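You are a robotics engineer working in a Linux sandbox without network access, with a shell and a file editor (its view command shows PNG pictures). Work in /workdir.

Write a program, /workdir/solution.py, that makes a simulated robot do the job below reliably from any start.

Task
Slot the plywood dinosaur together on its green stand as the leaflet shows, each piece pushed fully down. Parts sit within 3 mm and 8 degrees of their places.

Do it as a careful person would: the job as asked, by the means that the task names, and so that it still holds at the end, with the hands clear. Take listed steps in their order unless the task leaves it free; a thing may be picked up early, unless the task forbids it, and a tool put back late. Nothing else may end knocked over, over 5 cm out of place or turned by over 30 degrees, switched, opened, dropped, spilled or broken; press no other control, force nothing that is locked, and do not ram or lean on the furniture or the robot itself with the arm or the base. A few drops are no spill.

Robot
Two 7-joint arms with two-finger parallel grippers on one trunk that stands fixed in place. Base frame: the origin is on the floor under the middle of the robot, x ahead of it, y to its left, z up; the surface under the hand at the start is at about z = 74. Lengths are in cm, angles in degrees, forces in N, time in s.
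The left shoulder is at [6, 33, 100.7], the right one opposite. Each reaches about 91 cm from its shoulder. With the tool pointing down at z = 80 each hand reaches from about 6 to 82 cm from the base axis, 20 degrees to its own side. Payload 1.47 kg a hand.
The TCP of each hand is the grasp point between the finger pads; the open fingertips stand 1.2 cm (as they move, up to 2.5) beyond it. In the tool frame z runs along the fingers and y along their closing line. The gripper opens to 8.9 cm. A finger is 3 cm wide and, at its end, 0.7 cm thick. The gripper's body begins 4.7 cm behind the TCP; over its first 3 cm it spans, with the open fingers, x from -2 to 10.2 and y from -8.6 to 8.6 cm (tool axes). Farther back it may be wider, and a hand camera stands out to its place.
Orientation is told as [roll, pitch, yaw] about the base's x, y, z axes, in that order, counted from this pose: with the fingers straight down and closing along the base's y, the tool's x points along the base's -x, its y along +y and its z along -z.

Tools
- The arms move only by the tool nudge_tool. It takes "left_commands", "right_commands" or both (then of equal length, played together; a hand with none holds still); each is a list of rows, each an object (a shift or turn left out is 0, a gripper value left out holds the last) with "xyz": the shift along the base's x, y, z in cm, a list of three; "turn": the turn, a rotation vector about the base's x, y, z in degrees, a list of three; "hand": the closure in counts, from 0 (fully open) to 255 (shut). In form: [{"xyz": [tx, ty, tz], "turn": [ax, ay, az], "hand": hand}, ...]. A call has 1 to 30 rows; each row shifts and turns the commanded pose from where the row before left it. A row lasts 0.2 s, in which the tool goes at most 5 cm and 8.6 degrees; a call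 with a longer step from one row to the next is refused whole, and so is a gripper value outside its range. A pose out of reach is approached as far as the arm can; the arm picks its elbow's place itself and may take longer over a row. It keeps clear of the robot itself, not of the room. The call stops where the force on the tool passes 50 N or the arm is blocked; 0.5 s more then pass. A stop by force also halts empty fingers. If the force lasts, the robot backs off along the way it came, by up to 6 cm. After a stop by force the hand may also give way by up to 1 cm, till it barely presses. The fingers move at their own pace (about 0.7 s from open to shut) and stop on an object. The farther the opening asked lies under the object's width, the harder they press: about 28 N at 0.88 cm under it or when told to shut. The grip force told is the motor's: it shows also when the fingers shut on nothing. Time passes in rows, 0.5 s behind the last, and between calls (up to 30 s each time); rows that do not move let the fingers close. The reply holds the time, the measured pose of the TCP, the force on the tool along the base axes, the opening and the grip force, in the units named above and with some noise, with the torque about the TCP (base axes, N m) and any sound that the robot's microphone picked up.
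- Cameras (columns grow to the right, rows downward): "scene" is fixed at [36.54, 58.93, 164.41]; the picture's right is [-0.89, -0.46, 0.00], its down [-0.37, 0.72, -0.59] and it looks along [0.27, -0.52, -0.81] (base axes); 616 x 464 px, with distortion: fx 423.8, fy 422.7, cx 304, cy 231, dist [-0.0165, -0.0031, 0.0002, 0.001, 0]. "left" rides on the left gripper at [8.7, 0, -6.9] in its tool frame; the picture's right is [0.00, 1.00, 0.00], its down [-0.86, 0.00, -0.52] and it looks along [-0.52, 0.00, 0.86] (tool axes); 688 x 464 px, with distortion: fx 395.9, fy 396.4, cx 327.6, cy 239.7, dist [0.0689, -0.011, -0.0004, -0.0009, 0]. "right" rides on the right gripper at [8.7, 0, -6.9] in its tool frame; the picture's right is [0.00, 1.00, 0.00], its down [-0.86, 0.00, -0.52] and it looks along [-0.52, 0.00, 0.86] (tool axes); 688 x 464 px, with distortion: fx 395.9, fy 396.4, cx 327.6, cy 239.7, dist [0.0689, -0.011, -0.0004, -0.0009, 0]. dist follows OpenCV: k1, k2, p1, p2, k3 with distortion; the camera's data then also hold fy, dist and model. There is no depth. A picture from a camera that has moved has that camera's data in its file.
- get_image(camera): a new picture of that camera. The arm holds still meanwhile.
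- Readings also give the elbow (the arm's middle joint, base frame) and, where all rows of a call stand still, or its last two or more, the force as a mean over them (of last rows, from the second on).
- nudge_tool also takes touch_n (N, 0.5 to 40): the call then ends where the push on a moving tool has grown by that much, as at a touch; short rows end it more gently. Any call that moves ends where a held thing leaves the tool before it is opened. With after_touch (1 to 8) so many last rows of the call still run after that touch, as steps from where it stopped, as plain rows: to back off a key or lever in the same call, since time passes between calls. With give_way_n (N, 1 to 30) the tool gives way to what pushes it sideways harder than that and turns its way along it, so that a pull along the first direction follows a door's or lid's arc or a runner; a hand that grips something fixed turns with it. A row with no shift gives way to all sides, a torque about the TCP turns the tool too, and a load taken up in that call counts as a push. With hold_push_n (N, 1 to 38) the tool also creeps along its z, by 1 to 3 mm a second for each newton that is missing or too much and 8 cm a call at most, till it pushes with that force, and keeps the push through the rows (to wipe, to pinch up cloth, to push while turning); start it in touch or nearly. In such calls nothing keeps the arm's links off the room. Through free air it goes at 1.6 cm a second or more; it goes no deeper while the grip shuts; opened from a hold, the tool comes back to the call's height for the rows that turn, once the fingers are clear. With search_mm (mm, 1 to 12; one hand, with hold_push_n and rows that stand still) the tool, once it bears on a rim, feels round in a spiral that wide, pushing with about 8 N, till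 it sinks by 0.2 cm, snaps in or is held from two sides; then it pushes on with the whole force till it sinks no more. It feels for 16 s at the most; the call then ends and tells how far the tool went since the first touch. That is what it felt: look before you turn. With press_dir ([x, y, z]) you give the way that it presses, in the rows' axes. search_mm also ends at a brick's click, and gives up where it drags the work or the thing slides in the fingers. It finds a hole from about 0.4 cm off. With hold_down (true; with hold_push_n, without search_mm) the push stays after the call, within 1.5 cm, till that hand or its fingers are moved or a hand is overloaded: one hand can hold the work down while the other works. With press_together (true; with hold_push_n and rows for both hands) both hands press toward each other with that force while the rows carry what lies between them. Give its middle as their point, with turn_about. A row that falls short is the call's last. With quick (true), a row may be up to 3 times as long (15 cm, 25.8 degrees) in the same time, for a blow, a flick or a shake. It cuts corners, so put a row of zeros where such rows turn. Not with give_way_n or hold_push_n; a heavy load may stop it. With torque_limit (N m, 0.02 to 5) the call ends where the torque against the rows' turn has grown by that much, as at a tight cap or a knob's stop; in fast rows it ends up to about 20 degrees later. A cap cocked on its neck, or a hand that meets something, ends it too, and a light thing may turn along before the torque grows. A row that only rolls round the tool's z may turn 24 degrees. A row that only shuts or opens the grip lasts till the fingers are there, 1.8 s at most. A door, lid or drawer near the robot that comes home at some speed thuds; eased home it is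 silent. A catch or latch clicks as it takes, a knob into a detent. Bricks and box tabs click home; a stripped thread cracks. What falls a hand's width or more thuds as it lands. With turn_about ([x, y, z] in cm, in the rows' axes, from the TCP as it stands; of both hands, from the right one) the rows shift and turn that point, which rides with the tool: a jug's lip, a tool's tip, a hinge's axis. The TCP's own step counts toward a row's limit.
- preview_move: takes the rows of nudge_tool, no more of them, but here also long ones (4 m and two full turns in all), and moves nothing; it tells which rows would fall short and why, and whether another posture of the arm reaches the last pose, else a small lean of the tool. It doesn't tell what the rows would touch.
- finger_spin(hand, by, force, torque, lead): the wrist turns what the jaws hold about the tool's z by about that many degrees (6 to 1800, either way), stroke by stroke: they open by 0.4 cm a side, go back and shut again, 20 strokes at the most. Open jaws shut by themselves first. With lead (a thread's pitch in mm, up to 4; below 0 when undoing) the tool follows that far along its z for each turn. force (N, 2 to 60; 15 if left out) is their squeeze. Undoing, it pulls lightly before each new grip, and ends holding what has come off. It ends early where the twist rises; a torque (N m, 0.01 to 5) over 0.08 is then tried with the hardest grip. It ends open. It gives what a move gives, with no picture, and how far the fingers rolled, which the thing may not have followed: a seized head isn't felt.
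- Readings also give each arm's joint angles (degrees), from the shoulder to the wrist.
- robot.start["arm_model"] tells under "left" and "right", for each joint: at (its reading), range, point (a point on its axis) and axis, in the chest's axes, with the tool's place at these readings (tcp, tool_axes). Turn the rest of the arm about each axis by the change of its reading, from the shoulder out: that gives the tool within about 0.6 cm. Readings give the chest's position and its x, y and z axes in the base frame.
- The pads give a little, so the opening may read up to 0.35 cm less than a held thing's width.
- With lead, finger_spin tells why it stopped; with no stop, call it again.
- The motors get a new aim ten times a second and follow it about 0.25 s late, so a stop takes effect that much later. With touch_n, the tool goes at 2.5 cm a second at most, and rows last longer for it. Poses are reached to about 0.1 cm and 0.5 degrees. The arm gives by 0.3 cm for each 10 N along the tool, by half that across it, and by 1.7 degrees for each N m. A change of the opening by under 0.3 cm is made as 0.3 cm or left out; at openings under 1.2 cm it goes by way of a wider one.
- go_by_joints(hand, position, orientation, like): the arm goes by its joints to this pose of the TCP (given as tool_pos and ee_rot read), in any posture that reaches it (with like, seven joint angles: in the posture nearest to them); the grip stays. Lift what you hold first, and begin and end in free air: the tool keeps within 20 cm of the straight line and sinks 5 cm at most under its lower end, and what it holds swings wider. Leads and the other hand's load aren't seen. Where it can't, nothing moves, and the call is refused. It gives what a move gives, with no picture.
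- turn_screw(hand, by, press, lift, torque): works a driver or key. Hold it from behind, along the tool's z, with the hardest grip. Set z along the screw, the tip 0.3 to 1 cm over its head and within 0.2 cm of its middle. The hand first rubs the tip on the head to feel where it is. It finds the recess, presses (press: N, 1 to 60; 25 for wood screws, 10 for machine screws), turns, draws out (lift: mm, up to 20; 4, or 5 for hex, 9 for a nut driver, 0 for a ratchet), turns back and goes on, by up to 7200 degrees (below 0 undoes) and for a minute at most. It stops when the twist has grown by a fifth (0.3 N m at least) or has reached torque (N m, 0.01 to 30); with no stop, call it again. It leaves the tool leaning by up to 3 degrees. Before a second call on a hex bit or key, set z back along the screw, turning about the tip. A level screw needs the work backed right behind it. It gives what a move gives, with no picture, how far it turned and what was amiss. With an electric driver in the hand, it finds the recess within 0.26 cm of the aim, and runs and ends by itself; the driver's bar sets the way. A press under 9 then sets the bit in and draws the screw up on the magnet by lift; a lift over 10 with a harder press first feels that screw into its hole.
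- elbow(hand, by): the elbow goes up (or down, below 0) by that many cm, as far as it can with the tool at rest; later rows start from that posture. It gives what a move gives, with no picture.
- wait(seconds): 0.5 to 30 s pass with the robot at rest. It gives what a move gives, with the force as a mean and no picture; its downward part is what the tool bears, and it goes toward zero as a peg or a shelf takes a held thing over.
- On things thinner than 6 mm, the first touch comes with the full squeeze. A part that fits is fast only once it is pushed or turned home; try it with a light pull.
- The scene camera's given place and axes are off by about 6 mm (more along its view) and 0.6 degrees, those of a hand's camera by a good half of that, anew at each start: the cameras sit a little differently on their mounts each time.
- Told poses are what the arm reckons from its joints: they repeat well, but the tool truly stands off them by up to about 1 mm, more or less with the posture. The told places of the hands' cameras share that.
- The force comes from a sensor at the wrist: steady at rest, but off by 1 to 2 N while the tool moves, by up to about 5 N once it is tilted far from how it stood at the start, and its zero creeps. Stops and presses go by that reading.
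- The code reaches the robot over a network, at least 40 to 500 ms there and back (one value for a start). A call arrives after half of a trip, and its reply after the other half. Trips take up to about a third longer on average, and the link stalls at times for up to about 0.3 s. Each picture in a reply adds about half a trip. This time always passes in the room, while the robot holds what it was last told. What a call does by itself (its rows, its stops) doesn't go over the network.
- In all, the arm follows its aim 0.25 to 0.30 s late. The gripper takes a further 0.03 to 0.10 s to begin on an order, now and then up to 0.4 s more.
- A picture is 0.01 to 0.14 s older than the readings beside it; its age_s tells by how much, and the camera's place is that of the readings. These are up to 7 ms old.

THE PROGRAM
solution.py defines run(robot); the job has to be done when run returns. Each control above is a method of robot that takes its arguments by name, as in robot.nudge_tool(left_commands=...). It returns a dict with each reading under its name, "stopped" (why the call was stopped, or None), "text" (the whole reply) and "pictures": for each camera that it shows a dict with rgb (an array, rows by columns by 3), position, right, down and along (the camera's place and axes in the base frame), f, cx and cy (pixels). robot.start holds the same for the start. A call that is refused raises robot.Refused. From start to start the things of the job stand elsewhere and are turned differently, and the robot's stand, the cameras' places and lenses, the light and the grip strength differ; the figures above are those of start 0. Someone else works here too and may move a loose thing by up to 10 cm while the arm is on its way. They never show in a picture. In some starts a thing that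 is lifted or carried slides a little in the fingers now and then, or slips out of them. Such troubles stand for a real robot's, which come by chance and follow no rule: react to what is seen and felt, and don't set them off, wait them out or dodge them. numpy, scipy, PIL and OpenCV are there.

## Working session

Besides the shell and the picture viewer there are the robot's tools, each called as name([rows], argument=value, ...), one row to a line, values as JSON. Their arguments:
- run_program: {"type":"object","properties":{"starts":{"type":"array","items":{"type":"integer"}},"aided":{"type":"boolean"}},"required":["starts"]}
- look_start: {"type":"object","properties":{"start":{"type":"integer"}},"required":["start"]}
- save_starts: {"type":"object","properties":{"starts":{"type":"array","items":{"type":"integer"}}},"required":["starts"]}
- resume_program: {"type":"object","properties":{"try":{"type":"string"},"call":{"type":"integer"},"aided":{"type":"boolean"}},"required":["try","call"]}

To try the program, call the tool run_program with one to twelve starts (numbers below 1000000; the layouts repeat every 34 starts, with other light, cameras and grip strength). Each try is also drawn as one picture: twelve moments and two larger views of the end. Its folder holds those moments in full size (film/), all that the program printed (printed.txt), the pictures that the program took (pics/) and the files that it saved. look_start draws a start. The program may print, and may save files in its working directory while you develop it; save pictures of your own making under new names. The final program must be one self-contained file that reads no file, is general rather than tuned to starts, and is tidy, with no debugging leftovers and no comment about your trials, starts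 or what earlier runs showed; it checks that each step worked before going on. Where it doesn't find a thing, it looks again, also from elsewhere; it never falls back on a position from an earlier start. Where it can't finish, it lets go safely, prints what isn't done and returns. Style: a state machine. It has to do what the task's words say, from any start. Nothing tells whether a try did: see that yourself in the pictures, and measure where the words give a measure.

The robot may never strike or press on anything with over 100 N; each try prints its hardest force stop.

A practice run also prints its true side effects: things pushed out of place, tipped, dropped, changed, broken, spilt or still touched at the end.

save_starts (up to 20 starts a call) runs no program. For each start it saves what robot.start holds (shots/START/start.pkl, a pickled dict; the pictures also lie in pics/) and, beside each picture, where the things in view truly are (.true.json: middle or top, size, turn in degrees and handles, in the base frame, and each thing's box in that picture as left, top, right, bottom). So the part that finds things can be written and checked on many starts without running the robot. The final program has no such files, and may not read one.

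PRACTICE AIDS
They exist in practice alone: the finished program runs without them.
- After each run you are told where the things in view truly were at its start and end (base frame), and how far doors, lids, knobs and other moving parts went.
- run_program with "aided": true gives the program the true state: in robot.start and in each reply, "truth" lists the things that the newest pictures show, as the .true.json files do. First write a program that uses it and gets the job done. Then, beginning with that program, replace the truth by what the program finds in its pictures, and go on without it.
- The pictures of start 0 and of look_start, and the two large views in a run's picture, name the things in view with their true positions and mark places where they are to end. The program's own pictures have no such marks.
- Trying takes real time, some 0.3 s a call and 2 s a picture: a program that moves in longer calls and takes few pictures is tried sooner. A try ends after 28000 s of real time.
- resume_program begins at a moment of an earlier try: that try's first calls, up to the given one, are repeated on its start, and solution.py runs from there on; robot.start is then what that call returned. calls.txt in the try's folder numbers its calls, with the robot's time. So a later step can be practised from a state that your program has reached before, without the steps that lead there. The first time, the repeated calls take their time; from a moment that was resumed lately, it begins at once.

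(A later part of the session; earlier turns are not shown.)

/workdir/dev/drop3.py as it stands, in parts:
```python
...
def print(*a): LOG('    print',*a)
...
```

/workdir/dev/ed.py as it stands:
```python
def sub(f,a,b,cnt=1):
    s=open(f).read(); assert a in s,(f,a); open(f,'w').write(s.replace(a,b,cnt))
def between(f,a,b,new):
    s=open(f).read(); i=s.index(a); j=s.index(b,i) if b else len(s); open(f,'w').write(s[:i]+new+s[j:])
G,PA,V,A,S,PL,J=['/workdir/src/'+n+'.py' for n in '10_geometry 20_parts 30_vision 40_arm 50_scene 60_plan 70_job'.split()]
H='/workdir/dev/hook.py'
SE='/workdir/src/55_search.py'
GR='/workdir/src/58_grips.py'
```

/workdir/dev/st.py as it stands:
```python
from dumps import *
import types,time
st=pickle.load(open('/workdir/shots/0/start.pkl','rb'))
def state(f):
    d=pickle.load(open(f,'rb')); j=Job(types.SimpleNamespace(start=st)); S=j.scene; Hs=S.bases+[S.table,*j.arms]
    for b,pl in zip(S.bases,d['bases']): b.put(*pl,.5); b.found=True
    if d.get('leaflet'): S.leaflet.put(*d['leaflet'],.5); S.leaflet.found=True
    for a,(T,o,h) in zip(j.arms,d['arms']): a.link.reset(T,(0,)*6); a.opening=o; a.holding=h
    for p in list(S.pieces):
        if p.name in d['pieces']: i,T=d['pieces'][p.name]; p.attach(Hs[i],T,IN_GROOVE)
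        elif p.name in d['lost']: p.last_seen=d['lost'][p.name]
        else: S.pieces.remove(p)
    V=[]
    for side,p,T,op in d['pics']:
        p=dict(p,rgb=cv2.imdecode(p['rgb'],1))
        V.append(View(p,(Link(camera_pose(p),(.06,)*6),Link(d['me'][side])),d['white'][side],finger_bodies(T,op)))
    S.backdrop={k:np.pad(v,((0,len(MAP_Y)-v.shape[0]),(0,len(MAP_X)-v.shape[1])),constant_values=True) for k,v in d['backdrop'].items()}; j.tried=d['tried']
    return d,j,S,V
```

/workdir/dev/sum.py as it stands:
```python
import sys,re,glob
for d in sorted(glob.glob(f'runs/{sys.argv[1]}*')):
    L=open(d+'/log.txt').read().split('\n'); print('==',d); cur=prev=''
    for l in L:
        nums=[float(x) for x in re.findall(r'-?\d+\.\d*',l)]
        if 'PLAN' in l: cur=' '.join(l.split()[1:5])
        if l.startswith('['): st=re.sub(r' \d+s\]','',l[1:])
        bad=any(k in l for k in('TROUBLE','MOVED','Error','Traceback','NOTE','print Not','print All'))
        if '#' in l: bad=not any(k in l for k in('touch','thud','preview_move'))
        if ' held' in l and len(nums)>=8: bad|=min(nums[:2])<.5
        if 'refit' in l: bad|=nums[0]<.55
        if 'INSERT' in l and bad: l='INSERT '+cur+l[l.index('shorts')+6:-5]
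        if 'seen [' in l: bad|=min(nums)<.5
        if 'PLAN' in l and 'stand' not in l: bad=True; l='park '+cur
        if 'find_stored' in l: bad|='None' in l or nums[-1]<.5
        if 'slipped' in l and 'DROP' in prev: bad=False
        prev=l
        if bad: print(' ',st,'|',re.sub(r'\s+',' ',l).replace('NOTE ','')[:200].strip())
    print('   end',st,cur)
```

run_program(starts=[362,364,344,349,352,355,372,350], aided=true)

```text
start 362: the program ran to its end; ended at 1056 s after 628 calls; force stops 0; side effects: none; picture: runs/023_start362/film.png
truly, at the start (base frame, cm): dinosaur stand middle [70.1, 15.5, 75.3], turned 132.0 degrees; dinosaur backbone middle [46.1, 7.6, 78.8], turned -92.0 degrees; front legs piece middle [63.1, 44.9, 82.1], turned -104.0 degrees; hind legs piece middle [71.9, -13.8, 82.2], turned -99.0 degrees; dinosaur rib middle [61.4, 38.1, 79.6], turned -104.0 degrees; dinosaur rib middle [64.0, 48.3, 80.3], turned -104.0 degrees; dinosaur rib middle [70.8, -20.7, 80.7], turned -99.0 degrees; dinosaur rib middle [73.0, -6.9, 80.5], turned -99.0 degrees; dinosaur rib middle [62.3, 41.5, 80.0], turned -104.0 degrees; dinosaur rib middle [70.3, -24.2, 79.1], turned -99.0 degrees; dinosaur rib middle [65.7, 55.1, 78.6], turned -104.0 degrees; dinosaur rib middle [72.4, -10.4, 78.1], turned -99.0 degrees; neck frill middle [71.3, -17.3, 79.0], turned -99.0 degrees; horns piece middle [64.8, 51.7, 78.8], turned -104.0 degrees; grooved batten middle [46.1, 7.5, 75.1], turned -92.0 degrees
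truly, at the end (base frame, cm): dinosaur stand middle [70.1, 15.5, 75.3], turned 132.0 degrees; dinosaur backbone middle [70.2, 15.4, 87.2], turned 132.0 degrees; front legs piece middle [74.6, 10.7, 82.1], turned -48.0 degrees; hind legs piece middle [65.2, 21.0, 82.2], turned -48.0 degrees; dinosaur rib middle [76.5, 8.6, 86.9], turned -48.0 degrees; dinosaur rib middle [72.7, 12.7, 87.7], turned -48.0 degrees; dinosaur rib middle [70.8, 14.8, 87.8], turned -48.0 degrees; dinosaur rib middle [68.9, 16.9, 87.8], turned -48.0 degrees; dinosaur rib middle [67.0, 19.0, 88.1], turned -48.0 degrees; dinosaur rib middle [63.3, 23.1, 87.1], turned 133.0 degrees; dinosaur rib middle [61.4, 25.2, 86.1], turned -47.0 degrees; dinosaur rib middle [59.5, 27.2, 85.2], turned -48.0 degrees; neck frill middle [78.4, 6.5, 88.6], turned -48.0 degrees; horns piece middle [80.2, 4.4, 88.0], turned 132.0 degrees; slotted parts block middle [63.6, 46.6, 75.1], turned -104.0 degrees
Setback: no hand can fetch the red rib.
Setback: the left hand does not reach its aim.
All pieces are mounted.

start 364: the program ran to its end; ended at 821 s after 453 calls; force stops 0; side effects: none; picture: runs/023_start364/film.png
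truly, at the start (base frame, cm): dinosaur stand middle [67.6, 9.4, 75.3], turned 120.0 degrees; dinosaur backbone middle [45.9, 8.5, 78.8], turned -89.0 degrees; front legs piece middle [58.7, 42.4, 82.1], turned -94.0 degrees; hind legs piece middle [61.7, -21.1, 82.2], turned -98.0 degrees; dinosaur rib middle [58.2, 35.4, 79.6], turned -94.0 degrees; dinosaur rib middle [59.0, 45.8, 80.3], turned -94.0 degrees; dinosaur rib middle [60.7, -28.0, 80.7], turned -98.0 degrees; dinosaur rib middle [62.7, -14.2, 80.5], turned -98.0 degrees; dinosaur rib middle [58.4, 38.9, 80.0], turned -94.0 degrees; dinosaur rib middle [60.2, -31.5, 79.1], turned -98.0 degrees; dinosaur rib middle [59.5, 52.8, 78.6], turned -94.0 degrees; dinosaur rib middle [62.2, -17.6, 78.1], turned -98.0 degrees; neck frill middle [61.2, -24.5, 79.0], turned -98.0 degrees; horns piece middle [59.1, 49.3, 78.8], turned -94.0 degrees; grooved batten middle [45.9, 8.4, 75.1], turned -89.0 degrees; slotted parts block middle [61.4, -22.8, 75.1], turned -98.0 degrees
truly, at the end (base frame, cm): dinosaur stand middle [67.6, 9.4, 75.3], turned 120.0 degrees; dinosaur backbone middle [67.7, 9.3, 87.2], turned 120.0 degrees; front legs piece middle [71.0, 3.7, 82.1], turned -60.0 degrees; hind legs piece middle [63.9, 15.8, 82.2], turned -60.0 degrees; dinosaur rib middle [72.4, 1.3, 86.9], turned -60.0 degrees; dinosaur rib middle [69.6, 6.1, 87.7], turned -60.0 degrees; dinosaur rib middle [68.1, 8.6, 87.8], turned -60.0 degrees; dinosaur rib middle [66.7, 11.0, 87.8], turned -60.0 degrees; dinosaur rib middle [65.3, 13.4, 88.1], turned -60.0 degrees; dinosaur rib middle [62.5, 18.2, 87.1], turned -60.0 degrees; dinosaur rib middle [61.1, 20.6, 86.1], turned -60.0 degrees; dinosaur rib middle [59.7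, 23.0, 85.2], turned -59.0 degrees; neck frill middle [73.8, -1.1, 88.6], turned -60.0 degrees; horns piece middle [75.2, -3.6, 88.0], turned 120.0 degrees; slotted parts block middle [58.8, 44.1, 75.1], turned -94.0 degrees
All pieces are mounted.

start 344: the program ran to its end; ended at 831 s after 483 calls; force stops 0; side effects: none; picture: runs/023_start344/film.png
truly, at the start (base frame, cm): dinosaur stand middle [65.2, 31.4, 75.3], turned -87.0 degrees; dinosaur backbone middle [47.9, 38.9, 78.8], turned -95.0 degrees; front legs piece middle [62.6, 60.2, 82.1], turned -89.0 degrees; hind legs piece middle [65.5, 2.3, 82.2], turned -79.0 degrees; dinosaur rib middle [62.8, 53.2, 79.6], turned -89.0 degrees; dinosaur rib middle [62.5, 63.7, 80.3], turned -89.0 degrees; dinosaur rib middle [66.8, -4.5, 80.7], turned -79.0 degrees; dinosaur rib middle [64.2, 9.2, 80.5], turned -79.0 degrees; dinosaur rib middle [62.7, 56.7, 80.0], turned -89.0 degrees; dinosaur rib middle [67.5, -8.0, 79.1], turned -79.0 degrees; dinosaur rib middle [62.3, 70.7, 78.6], turned -89.0 degrees; dinosaur rib middle [64.9, 5.8, 78.1], turned -79.0 degrees; neck frill middle [66.2, -1.1, 79.0], turned -79.0 degrees; horns piece middle [62.4, 67.2, 78.8], turned -89.0 degrees; grooved batten middle [47.8, 38.8, 75.1], turned -95.0 degrees; slotted parts block middle [65.9, 0.6, 75.1], turned -79.0 degrees
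truly, at the end (base frame, cm): dinosaur stand middle [65.2, 31.4, 75.3], turned -87.0 degrees; dinosaur backbone middle [65.2, 31.6, 87.2], turned -87.0 degrees; front legs piece middle [64.8, 38.0, 82.1], turned -87.0 degrees; hind legs piece middle [65.6, 24.0, 82.2], turned -87.0 degrees; dinosaur rib middle [64.7, 40.8, 86.9], turned -87.0 degrees; dinosaur rib middle [65.0, 35.2, 87.7], turned -87.0 degrees; dinosaur rib middle [65.1, 32.4, 87.8], turned -87.0 degrees; dinosaur rib middle [65.3, 29.6, 87.8], turned -87.0 degrees; dinosaur rib middle [65.4, 26.9, 88.1], turned -87.0 degrees; dinosaur rib middle [65.7, 21.3, 87.1], turned -87.0 degrees; dinosaur rib middle [65.9, 18.5, 86.1], turned -87.0 degrees; dinosaur rib middle [66.0, 15.7, 85.2], turned -87.0 degrees; neck frill middle [64.5, 43.6, 88.6], turned -87.0 degrees; horns piece middle [64.3, 46.4, 88.0], turned -87.0 degrees; slotted parts block middle [62.5, 62.0, 75.1], turned -89.0 degrees; grooved batten middle [47.9, 38.8, 75.1], turned -95.0 degrees
All pieces are mounted.

start 349: the program ran to its end; ended at 490 s after 340 calls; force stops 0; side effects: none; picture: runs/023_start349/film.png
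truly, at the start (base frame, cm): dinosaur stand middle [67.2, 19.9, 75.3], turned -84.0 degrees; dinosaur backbone middle [51.9, 29.2, 78.8], turned -90.0 degrees; front legs piece middle [69.0, 53.0, 82.1], turned -98.0 degrees; hind legs piece middle [72.7, -11.7, 82.2], turned -85.0 degrees; dinosaur rib middle [68.1, 46.1, 79.6], turned -98.0 degrees; dinosaur rib middle [69.5, 56.5, 80.3], turned -98.0 degrees; dinosaur rib middle [73.3, -18.7, 80.7], turned -85.0 degrees; dinosaur rib middle [72.2, -4.7, 80.5], turned -85.0 degrees; dinosaur rib middle [68.6, 49.5, 80.0], turned -98.0 degrees; dinosaur rib middle [73.6, -22.1, 79.1], turned -85.0 degrees; dinosaur rib middle [70.4, 63.4, 78.6], turned -98.0 degrees; dinosaur rib middle [72.4, -8.2, 78.1], turned -85.0 degrees; neck frill middle [73.0, -15.2, 79.0], turned -85.0 degrees; horns piece middle [69.9, 59.9, 78.8], turned -98.0 degrees; grooved batten middle [51.9, 29.0, 75.1], turned -90.0 degrees
truly, at the end (base frame, cm): dinosaur stand middle [67.2, 19.9, 75.3], turned -84.0 degrees; dinosaur rib middle [73.3, -18.6, 80.7], turned -85.0 degrees; dinosaur rib middle [73.6, -22.2, 79.1], turned -85.0 degrees; dinosaur rib middle [70.4, 63.4, 78.6], turned -98.0 degrees; dinosaur rib middle [72.4, -8.2, 78.1], turned -85.0 degrees; neck frill middle [73.0, -15.2, 79.0], turned -85.0 degrees; horns piece middle [69.9, 59.9, 78.8], turned -98.0 degrees; slotted parts block middle [69.3, 54.7, 75.1], turned -98.0 degrees; grooved batten middle [51.9, 29.0, 75.1], turned -90.0 degrees
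Setback: the right hand did not get to its aim.
Setback: the right hand did not get to its aim.
Setback: the right hand did not get to its aim.
Setback: the right hand did not get to its aim.
Setback: the right hand did not get to its aim.
Setback: the right hand did not get to its aim.
Setback: the right hand did not get to its aim.
Setback: the right hand did not get to its aim.
Setback: the right hand did not get to its aim.
Setback: the piece slipped out of the right hand.
Not mounted: yellow rib, pink rib, purple rib, blue rib, horns, frill.

start 352: the program ran to its end; ended at 936 s after 564 calls; force stops 0; side effects: none; picture: runs/023_start352/film.png
truly, at the start (base frame, cm): dinosaur stand middle [72.2, 14.5, 75.3], turned -98.0 degrees; dinosaur backbone middle [51.8, 17.0, 78.8], turned -98.0 degrees; front legs piece middle [70.1, 46.2, 82.1], turned -82.0 degrees; hind legs piece middle [67.5, -16.5, 82.2], turned -104.0 degrees; dinosaur rib middle [71.1, 39.2, 79.6], turned -82.0 degrees; dinosaur rib middle [69.7, 49.6, 80.3], turned -82.0 degrees; dinosaur rib middle [65.8, -23.3, 80.7], turned -104.0 degrees; dinosaur rib middle [69.1, -9.7, 80.5], turned -104.0 degrees; dinosaur rib middle [70.6, 42.7, 80.0], turned -82.0 degrees; dinosaur rib middle [65.0, -26.7, 79.1], turned -104.0 degrees; dinosaur rib middle [68.7, 56.6, 78.6], turned -82.0 degrees; dinosaur rib middle [68.3, -13.1, 78.1], turned -104.0 degrees; neck frill middle [66.6, -19.9, 79.0], turned -104.0 degrees; horns piece middle [69.1, 53.1, 78.8], turned -82.0 degrees; grooved batten middle [51.7, 16.9, 75.1], turned -98.0 degrees; slotted parts block middle [67.1, -18.2, 75.1], turned -104.0 degrees
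truly, at the end (base frame, cm): dinosaur stand middle [72.2, 14.5, 75.3], turned -98.0 degrees; dinosaur backbone middle [72.3, 14.7, 87.2], turned -98.0 degrees; front legs piece middle [73.2, 21.0, 82.1], turned -98.0 degrees; hind legs piece middle [71.1, 7.2, 82.2], turned -99.0 degrees; dinosaur rib middle [73.6, 23.8, 86.9], turned -99.0 degrees; dinosaur rib middle [72.8, 18.3, 87.7], turned -99.0 degrees; dinosaur rib middle [72.4, 15.5, 87.8], turned -98.0 degrees; dinosaur rib middle [72.0, 12.7, 87.8], turned -99.0 degrees; dinosaur rib middle [71.5, 10.0, 88.1], turned -98.0 degrees; dinosaur rib middle [70.7, 4.4, 87.1], turned -99.0 degrees; dinosaur rib middle [70.3, 1.7, 86.1], turned -98.0 degrees; dinosaur rib middle [69.9, -1.1, 85.2], turned -98.0 degrees; neck frill middle [74.0, 26.6, 88.6], turned 81.0 degrees; horns piece middle [74.5, 29.4, 88.0], turned -98.0 degrees; slotted parts block middle [69.9, 47.9, 75.1], turned -82.0 degrees
Setback: the piece slipped out of the left hand.
All pieces are mounted.

start 355: the program ran to its end; ended at 255 s after 138 calls; force stops 0; side effects: none; picture: runs/023_start355/film.png
truly, at the start (base frame, cm): dinosaur stand middle [68.9, 20.4, 75.3], turned -77.0 degrees; dinosaur backbone middle [50.8, 26.2, 78.8], turned -81.0 degrees; front legs piece middle [70.3, 51.5, 82.1], turned -75.0 degrees; hind legs piece middle [71.4, -12.8, 82.2], turned -61.0 degrees; dinosaur rib middle [72.1, 44.7, 79.6], turned -75.0 degrees; dinosaur rib middle [69.4, 54.9, 80.3], turned -75.0 degrees; dinosaur rib middle [74.8, -19.0, 80.7], turned -61.0 degrees; dinosaur rib middle [68.0, -6.7, 80.5], turned -61.0 degrees; dinosaur rib middle [71.2, 48.1, 80.0], turned -75.0 degrees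; dinosaur rib middle [76.5, -22.0, 79.1], turned -61.0 degrees; dinosaur rib middle [67.5, 61.6, 78.6], turned -75.0 degrees; dinosaur rib middle [69.7, -9.8, 78.1], turned -61.0 degrees; neck frill middle [73.1, -15.9, 79.0], turned -61.0 degrees; horns piece middle [68.4, 58.2, 78.8], turned -75.0 degrees; grooved batten middle [50.8, 26.0, 75.1], turned -81.0 degrees
truly, at the end (base frame, cm): dinosaur stand middle [68.9, 20.4, 75.3], turned -77.0 degrees; dinosaur backbone middle [50.8, 26.2, 78.8], turned -81.0 degrees; front legs piece middle [70.3, 51.5, 82.1], turned -75.0 degrees; hind legs piece middle [71.4, -12.8, 82.2], turned -61.0 degrees; dinosaur rib middle [72.1, 44.7, 79.6], turned -75.0 degrees; dinosaur rib middle [69.4, 54.9, 80.3], turned -75.0 degrees; dinosaur rib middle [74.8, -19.0, 80.7], turned -61.0 degrees; dinosaur rib middle [68.0, -6.7, 80.5], turned -61.0 degrees; dinosaur rib middle [71.2, 48.1, 80.0], turned -75.0 degrees; dinosaur rib middle [76.5, -22.0, 79.1], turned -61.0 degrees; dinosaur rib middle [67.5, 61.6, 78.6], turned -75.0 degrees; dinosaur rib middle [69.7, -9.8, 78.1], turned -61.0 degrees; neck frill middle [73.1, -15.9, 79.0], turned -61.0 degrees; horns piece middle [68.4, 58.2, 78.8], turned -75.0 degrees; slotted parts block middle [69.8, 53.2, 75.1], turned -75.0 degrees
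Setback: the block was not found.
Setback: the block was not found.
Setback: the block was not found.
Setback: the block was not found.
Setback: the block was not found.
Setback: the block was not found.
Setback: the block was not found.
Setback: the block was not found.
Setback: the block was not found.
Not mounted: front legs, hind legs, backbone, orange rib, red rib, teal rib, green rib, yellow rib, pink rib, purple rib, blue rib, horns, frill.

start 372: the program ran to its end; ended at 617 s after 346 calls; force stops 0; side effects: dino backbone is still touched; picture: runs/023_start372/film.png
truly, at the start (base frame, cm): dinosaur stand middle [70.7, 19.6, 75.3], turned -104.0 degrees; dinosaur backbone middle [47.7, 17.1, 78.8], turned -100.0 degrees; front legs piece middle [69.7, 50.6, 82.1], turned -111.0 degrees; hind legs piece middle [72.5, -11.8, 82.2], turned -76.0 degrees; dinosaur rib middle [67.2, 44.1, 79.6], turned -111.0 degrees; dinosaur rib middle [70.9, 53.9, 80.3], turned -111.0 degrees; dinosaur rib middle [74.3, -18.6, 80.7], turned -76.0 degrees; dinosaur rib middle [70.8, -5.0, 80.5], turned -76.0 degrees; dinosaur rib middle [68.4, 47.4, 80.0], turned -111.0 degrees; dinosaur rib middle [75.1, -22.0, 79.1], turned -76.0 degrees; dinosaur rib middle [73.4, 60.5, 78.6], turned -111.0 degrees; dinosaur rib middle [71.7, -8.4, 78.1], turned -76.0 degrees; neck frill middle [73.4, -15.2, 79.0], turned -76.0 degrees; horns piece middle [72.1, 57.2, 78.8], turned -111.0 degrees; grooved batten middle [47.7, 17.0, 75.1], turned -100.0 degrees
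truly, at the end (base frame, cm): dinosaur stand middle [70.7, 19.6, 75.3], turned -104.0 degrees; dinosaur backbone middle [60.8, 39.3, 103.1], turned 0.0 degrees; front legs piece middle [72.4, 26.0, 82.1], turned -104.0 degrees; hind legs piece middle [69.0, 12.5, 82.2], turned -104.0 degrees; dinosaur rib middle [67.2, 44.1, 79.6], turned -111.0 degrees; dinosaur rib middle [70.9, 53.9, 80.3], turned -111.0 degrees; dinosaur rib middle [74.3, -18.6, 80.7], turned -76.0 degrees; dinosaur rib middle [68.4, 47.4, 80.0], turned -111.0 degrees; dinosaur rib middle [73.4, 60.5, 78.6], turned -111.0 degrees; horns piece middle [72.1, 57.2, 78.8], turned -111.0 degrees; slotted parts block middle [70.3, 52.3, 75.1], turned -111.0 degrees; grooved batten middle [47.7, 17.0, 75.1], turned -100.0 degrees; dinosaur leaflet middle [95.0, 24.3, 87.3], turned -85.0 degrees
Setback: the left hand did not get to its aim.
Setback: the left hand did not get to its aim.
Setback: the left hand did not get to its aim.
Setback: the left hand did not get to its aim.
Setback: the left hand did not get to its aim.
Setback: the left hand did not get to its aim.
Setback: the left hand did not get to its aim.
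Setback: the left hand did not get to its aim.
Setback: the left hand did not get to its aim.
Setback: the left hand did not get to its aim.
Setback: the left hand did not get to its aim.
Not mounted: backbone, orange rib, red rib, teal rib, green rib, yellow rib, pink rib, purple rib, blue rib, horns, frill.

start 350: the program ran to its end; ended at 566 s after 342 calls; force stops 0; side effects: dino backbone is still touched; picture: runs/023_start350/film.png
truly, at the start (base frame, cm): dinosaur stand middle [66.7, 19.1, 75.3], turned -86.0 degrees; dinosaur backbone middle [48.4, 14.6, 78.8], turned -104.0 degrees; front legs piece middle [65.5, 53.3, 82.1], turned -64.0 degrees; hind legs piece middle [73.7, -10.9, 82.2], turned -100.0 degrees; dinosaur rib middle [68.5, 47.0, 79.6], turned -64.0 degrees; dinosaur rib middle [63.9, 56.4, 80.3], turned -64.0 degrees; dinosaur rib middle [72.5, -17.8, 80.7], turned -100.0 degrees; dinosaur rib middle [74.8, -4.0, 80.5], turned -100.0 degrees; dinosaur rib middle [67.0, 50.2, 80.0], turned -64.0 degrees; dinosaur rib middle [71.9, -21.2, 79.1], turned -100.0 degrees; dinosaur rib middle [60.8, 62.7, 78.6], turned -64.0 degrees; dinosaur rib middle [74.3, -7.4, 78.1], turned -100.0 degrees; neck frill middle [73.1, -14.3, 79.0], turned -100.0 degrees; horns piece middle [62.3, 59.6, 78.8], turned -64.0 degrees; grooved batten middle [48.3, 14.5, 75.1], turned -104.0 degrees; slotted parts block middle [73.4, -12.6, 75.1], turned -100.0 degrees
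truly, at the end (base frame, cm): dinosaur stand middle [66.7, 19.1, 75.3], turned -86.0 degrees; dinosaur backbone middle [64.9, 18.9, 103.0], turned 0.0 degrees; front legs piece middle [66.2, 25.7, 82.1], turned -86.0 degrees; hind legs piece middle [67.3, 11.7, 82.2], turned -86.0 degrees; dinosaur rib middle [68.5, 47.0, 79.6], turned -64.0 degrees; dinosaur rib middle [63.9, 56.4, 80.3], turned -64.0 degrees; dinosaur rib middle [72.5, -17.8, 80.7], turned -100.0 degrees; dinosaur rib middle [74.8, -4.0, 80.5], turned -100.0 degrees; dinosaur rib middle [67.0, 50.2, 80.0], turned -64.0 degrees; dinosaur rib middle [71.9, -21.2, 79.1], turned -100.0 degrees; dinosaur rib middle [60.8, 62.7, 78.6], turned -64.0 degrees; dinosaur rib middle [74.3, -7.4, 78.1], turned -100.0 degrees; neck frill middle [73.1, -14.3, 79.0], turned -100.0 degrees; horns piece middle [62.3, 59.6, 78.8], turned -64.0 degrees; grooved batten middle [48.3, 14.5, 75.1], turned -104.0 degrees; dinosaur leaflet middle [93.6, 27.7, 87.3], turned -91.0 degrees
Setback: the left hand did not get to its aim.
Setback: the left hand did not get to its aim.
Setback: the left hand did not get to its aim.
Setback: the left hand did not get to its aim.
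Setback: the left hand did not get to its aim.
Setback: the left hand did not get to its aim.
Setback: the left hand did not get to its aim.
Setback: the left hand did not get to its aim.
Setback: the left hand did not get to its aim.
Setback: the left hand did not get to its aim.
Setback: the left hand did not get to its aim.
Not mounted: backbone, orange rib, red rib, teal rib, green rib, yellow rib, pink rib, purple rib, blue rib, horns, frill.
```

```bash
cd /workdir; python3 dev/sum.py 023 | cut -c1-170 | head -70
```

```text
== runs/023_start344
  102 choose | park red rib left block
  133 choose | park green rib left block
   end 483 report frill left stand cost
== runs/023_start349
  91 align | slid hind legs 0.8 err 0.1
  262 carry | # refused go_by_joints it found no way there; nothing moved [ 64. 19. 112.]
  262 carry | # refused go_by_joints it found no way there; nothing moved [ 63. -21. 112.]
  262 carry | TROUBLE the right hand did not get to its aim
  268 survey | # refused go_by_joints it found no way there; nothing moved [ 54. -55. 112.]
  268 survey | # refused go_by_joints it found no way there; nothing moved [ 63. -21. 112.]
  268 survey | # refused go_by_joints it found no way there; nothing moved [ 54. -55. 112.]
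  268 survey | # refused go_by_joints it found no way there; nothing moved [ 63. -21. 112.]
  268 survey | TROUBLE the right hand did not get to its aim
  273 survey | # refused go_by_joints it found no way there; nothing moved [ 54. -55. 112.]
  273 survey | # refused go_by_joints it found no way there; nothing moved [ 63. -21. 112.]
  273 survey | # refused go_by_joints it found no way there; nothing moved [ 54. -55. 112.]
  273 survey | # refused go_by_joints it found no way there; nothing moved [ 63. -21. 112.]
  273 survey | TROUBLE the right hand did not get to its aim
  278 survey | # refused go_by_joints it found no way there; nothing moved [ 54. -55. 112.]
  278 survey | # refused go_by_joints it found no way there; nothing moved [ 63. -21. 112.]
  278 survey | # refused go_by_joints it found no way there; nothing moved [ 54. -55. 112.]
  278 survey | # refused go_by_joints it found no way there; nothing moved [ 63. -21. 112.]
  278 survey | TROUBLE the right hand did not get to its aim
  283 survey | # refused go_by_joints it found no way there; nothing moved [ 54. -55. 112.]
  283 survey | # refused go_by_joints it found no way there; nothing moved [ 63. -21. 112.]
  283 survey | # refused go_by_joints it found no way there; nothing moved [ 54. -55. 112.]
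  283 survey | # refused go_by_joints it found no way there; nothing moved [ 63. -21. 112.]
  283 survey | TROUBLE the right hand did not get to its aim
  288 survey | # refused go_by_joints it found no way there; nothing moved [ 54. -55. 112.]
  288 survey | # refused go_by_joints it found no way there; nothing moved [ 63. -21. 112.]
  288 survey | # refused go_by_joints it found no way there; nothing moved [ 54. -55. 112.]
  288 survey | # refused go_by_joints it found no way there; nothing moved [ 63. -21. 112.]
  288 survey | TROUBLE the right hand did not get to its aim
  293 survey | # refused go_by_joints it found no way there; nothing moved [ 54. -55. 112.]
  293 survey | # refused go_by_joints it found no way there; nothing moved [ 63. -21. 112.]
  293 survey | # refused go_by_joints it found no way there; nothing moved [ 54. -55. 112.]
  293 survey | # refused go_by_joints it found no way there; nothing moved [ 63. -21. 112.]
  293 survey | TROUBLE the right hand did not get to its aim
  298 survey | # refused go_by_joints it found no way there; nothing moved [ 54. -55. 112.]
  298 survey | # refused go_by_joints it found no way there; nothing moved [ 63. -21. 112.]
  298 survey | # refused go_by_joints it found no way there; nothing moved [ 54. -55. 112.]
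  298 survey | # refused go_by_joints it found no way there; nothing moved [ 63. -21. 112.]
  298 survey | TROUBLE the right hand did not get to its aim
  303 survey | # refused go_by_joints it found no way there; nothing moved [ 54. -55. 112.]
  303 survey | # refused go_by_joints it found no way there; nothing moved [ 63. -21. 112.]
  303 survey | # refused go_by_joints it found no way there; nothing moved [ 54. -55. 112.]
  303 survey | # refused go_by_joints it found no way there; nothing moved [ 63. -21. 112.]
  303 survey | TROUBLE the right hand did not get to its aim
  303 set_down | TROUBLE the piece slipped out of the right hand
   end 306 report yellow rib right stand
== runs/023_start350
  71 pick | # refused go_by_joints it found no way there; nothing moved [ 73. -11. 99.]
  114 carry | # refused go_by_joints it found no way there; nothing moved [ 67. 19. 103.]
  114 carry | TROUBLE the left hand did not get to its aim
  118 examine | # refused go_by_joints it found no way there; nothing moved [ 44. 11. 120.]
  118 examine | # refused go_by_joints it found no way there; nothing moved [ 38. 9. 126.]
  123 survey | # refused go_by_joints it found no way there; nothing moved [ 54. 55. 110.]
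  123 survey | # refused go_by_joints it found no way there; nothing moved [ 54. 55. 110.]
  123 survey | TROUBLE the left hand did not get to its aim
  126 examine | # refused go_by_joints it found no way there; nothing moved [ 39. 28. 133.]
  126 examine | # refused go_by_joints it found no way there; nothing moved [ 39. 28. 133.]
  126 examine | # refused go_by_joints it found no way there; nothing moved [ 36. 22. 140.]
  126 examine | in_hand search 0.82 vs [(0.92), 0.0]
  130 survey | # refused go_by_joints it found no way there; nothing moved [ 43. 37. 107.]
  130 survey | # refused go_by_joints it found no way there; nothing moved [ 43. 37. 107.]
  141 take_stock | # refused go_by_joints it found no way there; nothing moved [33. 18. 99.]
  159 carry | # refused go_by_joints it found no way there; nothing moved [ 67. 19. 103.]
  159 carry | TROUBLE the left hand did not get to its aim
  167 survey | # refused go_by_joints it found no way there; nothing moved [ 54. 55. 110.]
```

```bash
cd /workdir && python3 - <<'P'
exec(open('dev/ed.py').read())
sub('dev/sum.py',"""        if bad: print(""","""        key=re.sub(r'[-\\d. ]+','',l)+cur
        if bad and seen.count(key)>=2: bad=False
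        if bad: seen.append(key); print(""")
sub('dev/sum.py',"cur=prev=''","cur=prev=''; seen=[]")
P
python3 dev/sum.py 023 | cut -c1-150 | sed -n '/start352/,$p'; grep -B8 -A8 -m1 "^\[262.*carry" runs/023_start349/log.txt | cut -c1-420;  grep -B3 -A6 -m1 "^\[114.*carry" runs/023_start350/log.txt | cut -c1-420; grep -A5 -m1 "^\[71.*pick" runs/023_start350/log.txt | cut -c1-420; head -12 runs/023_start355/log.txt | cut -c1-200
```

```text
== runs/023_start352
  92 align | in_hand search 0.81 vs [(0.56), (0.85)]
  242 align | slid green rib 0.8 err 0.2
  395 carry | # 398 nudge_tool stopped in row 5 (left hand): the held thing left the tool; the commanded pose is now the measured one
  395 carry | TROUBLE the piece slipped out of the left hand
  459 search | found frill table [64. 2. 77.] tilt 90 err 0.1
  473 gather | took l w7.9 at [-0.6 3.9] dir [ 0.6 -0. 0.8] lean 35
  488 hand_over | took r w0.6 at [1.4 4.8] dir [-0.7 -0.7 -0. ] lean 58
  504 choose_seat | park frill right batten cost
   end 564 report frill left stand cost
== runs/023_start355
  4 survey | TROUBLE the block was not found
  18 survey | TROUBLE the block was not found
   end 138 report 
== runs/023_start362
  164 choose | TROUBLE no hand can fetch the red rib
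  222 choose | park red rib left batten
  237 align | # refused go_by_joints it found no way there; nothing moved [ 15. -3. 106.]
  302 pick | TROUBLE the left hand does not reach its aim
  414 pick | # refused go_by_joints it found no way there; nothing moved [ 69. -8. 103.]
  468 choose | park blue rib right batten
  525 choose | park horns left batten cost
  574 align | in_hand search 0.29 vs [(0.67), (0.67)]
   end 626 report frill right stand cost
== runs/023_start364
  356 choose | park horns left batten cost
  402 align | in_hand search 0.73 vs [(0.68), (0.91)]
  402 align | slid horns 0.7 err 0.1
   end 453 report frill right stand cost
== runs/023_start372
  121 carry | # refused go_by_joints it found no way there; nothing moved [ 68. 20. 103.]
  121 carry | TROUBLE the left hand did not get to its aim
  130 survey | # refused go_by_joints it found no way there; nothing moved [ 54. 55. 110.]
  130 survey | TROUBLE the left hand did not get to its aim
  133 examine | in_hand search 0.23 vs [(0.91), (0.4)]
  271 examine | in_hand search 0.19 vs [(0.89), (0.45)]
   end 316 report backbone left stand cost
[244 415s] release
    refit ['247_left', '248_right'] stand 0.89 [-0.04 -0.02 -0.04 -0.03 -0.01  0.  ] ('cam', ([-0.08, -0.02,  0.03,  0.04, -0.02,  0.01]))
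    seen [0.95]
[248 418s] choose
  PLAN yellow rib right stand cost 10.2 w0.6 at [-0.4 11.1] dir [-0.8 -0.6 -0. ]
[248 418s] pick
    refit ['254_right'] block 0.91 [-0.04  0.    0.01 -0.    0.    0.17]
    grasp right 0.6 0.59 [-0.4, 0.8, -0.5] lean 50
[262 441s] carry
      # refused go_by_joints it found no way there; nothing moved [ 64.  19. 112.]
      # refused go_by_joints it found no way there; nothing moved [ 63. -21. 112.]
  TROUBLE the right hand did not get to its aim
      arms [(([ 54.11,  54.95, 109.96, 180.  ,  -0.16,   0.16]), [-26.2, 10.8, 1.9, 81.9, -0.3, 87.2, -24.4], 1.27), (([  72.18,  -18.77,  111.92, -161.22,   -6.62,  -75.18]), [-12.2, 47.1, 74.3, 56.5, 101.6, -63.1, -137.2], 0.59)]
[263 443s] withdraw
[263 443s] examine
    refit_piece ['267_right', '268_left'] [(0.8), (0.96)] [-0.05 -0.09 -0.02 -0.27 -0.01  0.07]
[268 448s] survey
[103 190s] pick
    refit ['109_left'] batten 0.91 [-0.07 -0.04  0.05 -0.   -0.01  0.02]
    grasp left 0.6 0.61 [0.2, -0.6, 0.1] lean 10
[114 209s] carry
      # refused go_by_joints it found no way there; nothing moved [ 67.  19. 103.]
  TROUBLE the left hand did not get to its aim
      arms [(([  66.67,   18.94,  102.75,  126.56, -117.59,   11.4 ]), [-134.6, -41.7, 118.0, 67.5, 46.1, 90.7, -95.0], 0.61), (([  53.91,  -55.02,  110.02, -179.9 ,   -0.16,   -0.47]), [-23.4, 10.4, -1.6, 82.3, 0.5, 87.1, -25.1], 1.27)]
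[118 214s] withdraw
[118 214s] examine
      # refused go_by_joints it found no way there; nothing moved [ 44.  11. 120.]
[71 145s] pick
      # refused go_by_joints it found no way there; nothing moved [ 73. -11.  99.]
    refit ['079_right'] block 0.85 [-0.02  0.04 -0.01 -0.    0.   -0.01]
    grasp right 0.6 0.61 [0.0, 0.2, 0.4] lean 20
[83 168s] carry
    refit ['087_right'] stand 0.91 [-0.12 -0.14  0.01  0.01 -0.    0.21]
[0 0s] get_ready
[4 9s] survey
    find_base stand True [ 68.94  20.16 -77.49]
    find_base batten True [ 50.89  25.73 -81.7 ]
    find_base block True [ 72.58 -14.52 -61.3 ]
    find_base block False [0. 0. 0.]
  TROUBLE the block was not found
      arms [(([ 60.35,  51.96, 113.68, 175.52,   0.09,  39.29]), [-17.8, 1.1, -4.8, 96.3, 11.2, 59.5, -26.3], 8.87), (([  53.94,  -55.18,  110.08, -179.9 ,    0.31,   -0.47]), [-23.0, 10.7, -2.2, 81.9
[17 29s] withdraw
[18 38s] survey
    find_base block False [0. 0. 0.]
  TROUBLE the block was not found
```

```bash
cd /workdir && export OMP_NUM_THREADS=1 OPENBLAS_NUM_THREADS=1 && grep -B2 -A2 "does not reach" runs/023_start362/log.txt | cut -c1-250; grep -E "PLAN|find_leaflet" runs/023_start362/log.txt | cut -c1-100; cat dev/layouts.py | head -20; cat dev/t_leaf.py; ls runs/023_start355/pics | head -8
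```

```text
  PLAN green rib left stand cost 2.9 w0.6 at [-0.2 10. ] dir [-0.3 -0.9 -0. ]
[302 510s] pick
  TROUBLE the left hand does not reach its aim
      arms [(([  66.79,   18.82,   99.13, -164.36,  -62.82,  -14.39]), [17.4, 25.7, -1.7, 80.5, -8.2, 68.6, 60.3], 1.29), (([ 54.11, -54.9 , 109.94, 179.9 ,   0.16,   0.  ]), [-24.6, 10.8, 0.2, 82.0, -0.1, 87.2, -24.5], 8.88)]
[303 514s] withdraw
    find_leaflet True [99.35 17.45 89.11] 0.88
  PLAN front legs left stand cost 1.6 w0.6 at [ 0.2 11.7] dir [ 0.3 -0.9  0. ]
  PLAN hind legs right stand cost 2.5 w0.6 at [-0.2 11.9] dir [-0.5 -0.9 -0. ]
  PLAN backbone left stand cost 1.1 w0.6 at [-0.1  5. ] dir [-0.2 -1.  -0. ]
  PLAN orange rib left stand cost 3.4 w0.6 at [0.2 9.9] dir [ 0.4 -0.9  0. ]
    find_leaflet True [99.75 17.22 90.82] 0.48
  PLAN red rib left batten cost 8.0 w0.6 at [0.1 7.9] dir [ 0.2 -1.   0. ]
  PLAN red rib right stand cost 7.8 w0.6 at [0.3 9. ] dir [ 0.6 -0.8  0. ]
  PLAN teal rib left stand cost 1.2 w0.6 at [0.1 9. ] dir [ 0.2 -1.   0. ]
  PLAN green rib left stand cost 2.9 w0.6 at [-0.2 10. ] dir [-0.3 -0.9 -0. ]
    find_leaflet True [99.38 17.51 89.19] 0.8
  PLAN green rib left stand cost 2.9 w0.6 at [-0.2 10. ] dir [-0.4 -0.9 -0. ]
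  PLAN yellow rib right stand cost 6.0 w0.6 at [-0.3 10.8] dir [-0.6 -0.8 -0. ]
  PLAN pink rib left stand cost 5.4 w0.6 at [-0.2  6. ] dir [-0.4 -0.9 -0. ]
  PLAN purple rib left stand cost 3.1 w0.6 at [0.  6.8] dir [ 0. -1.  0.]
  PLAN blue rib right batten cost 3.0 w0.6 at [-0.1  7. ] dir [-0.2 -1.  -0. ]
  PLAN blue rib left stand cost 2.8 w0.6 at [0.1 7.8] dir [ 0.2 -1.   0. ]
  PLAN horns left batten cost 5.2 w0.6 at [0.9 5.3] dir [ 0.2 -1.   0. ]
  PLAN horns right stand cost 4.5 w0.6 at [0.5 5.4] dir [-0.6 -0.8 -0. ]
  PLAN frill right stand cost 4.7 w0.6 at [-0.3  6.1] dir [-0.6 -0.8 -0. ]
import json,pickle,sys
import numpy as np
def things(s):
    out={}
    for c in ['scene','left','right']:
        for t in json.load(open(f'shots/{s}/pics/000_{c}.true.json'))['things']:
            out[(t['name'],tuple(t['centre']))]=t
    return list(out.values())
if __name__=='__main__':
  for s in range(34):
    T=things(s)
    d=pickle.load(open(f'shots/{s}/start.pkl','rb'))
    print(s,'L',d['left_tool_pos'],'R',d['right_tool_pos'],'cam',d['pictures']['scene']['position'],d['chest position'], d['pictures']['left']['rgb'].shape, d['pictures']['left']['f'],d['pictures']['scene']['rgb'].shape, d['pictures']['scene']['f'])
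    for t in T:
        if t['name'] in('dinosaur stand','dinosaur backbone','slotted parts block') or t['name'] not in ('dinosaur rib','front legs piece','hind legs piece','neck frill','horns piece','grooved batten'):
            print('    ',t['name'],t['centre'],t['size'],t['yaw'])
    P=[t for t in T if t['size'][0]<1]
    P.sort(key=lambda t:t['centre'][1])
    print('    ',' '.join(f"{t['name'].replace('dinosaur ','')[:3]}{t['size'][1]}x{t['size'][2]}" for t in P))
from st import *
ims=[]
for dirn in sorted(glob.glob('runs/'+sys.argv[1]+'*')):
    fs=sorted(glob.glob(dirn+'/pics/*.png')); W={s:colour_cast(loadpic(f'{dirn}/pics/000_{s}.png')['rgb']) for s in('left','right')}
    V=[]
    for f in [f for f in fs if '/000_' not in f and len(os.path.basename(f).split('_')[0])==3][:6]:
        p=loadpic(f); C=camera_pose(p); j=Job(types.SimpleNamespace(start=st))
        V.append(View(p,(Link(C,(.06,)*6),Link(np.eye(4))),W[f.split('_')[-1][:-4]],finger_bodies(C@inverse(j.arms[0].mount),8.9)))
    S=j.scene
    t=time.time(); S.find_leaflet(V); print(dirn,S.leaflet.found,np.array(S.leaflet.place),S.agreement([V[-2]],S.leaflet),time.time()-t)
    ims+=[draw(S.shots([V[-2]],[S.leaflet])[0])]
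cv2.imwrite('view/a.png',mont(ims,4,0,.65))
000_left.json
000_left.png
000_right.json
000_right.png
000_scene.json
000_scene.png
008_right.json
008_right.png
```

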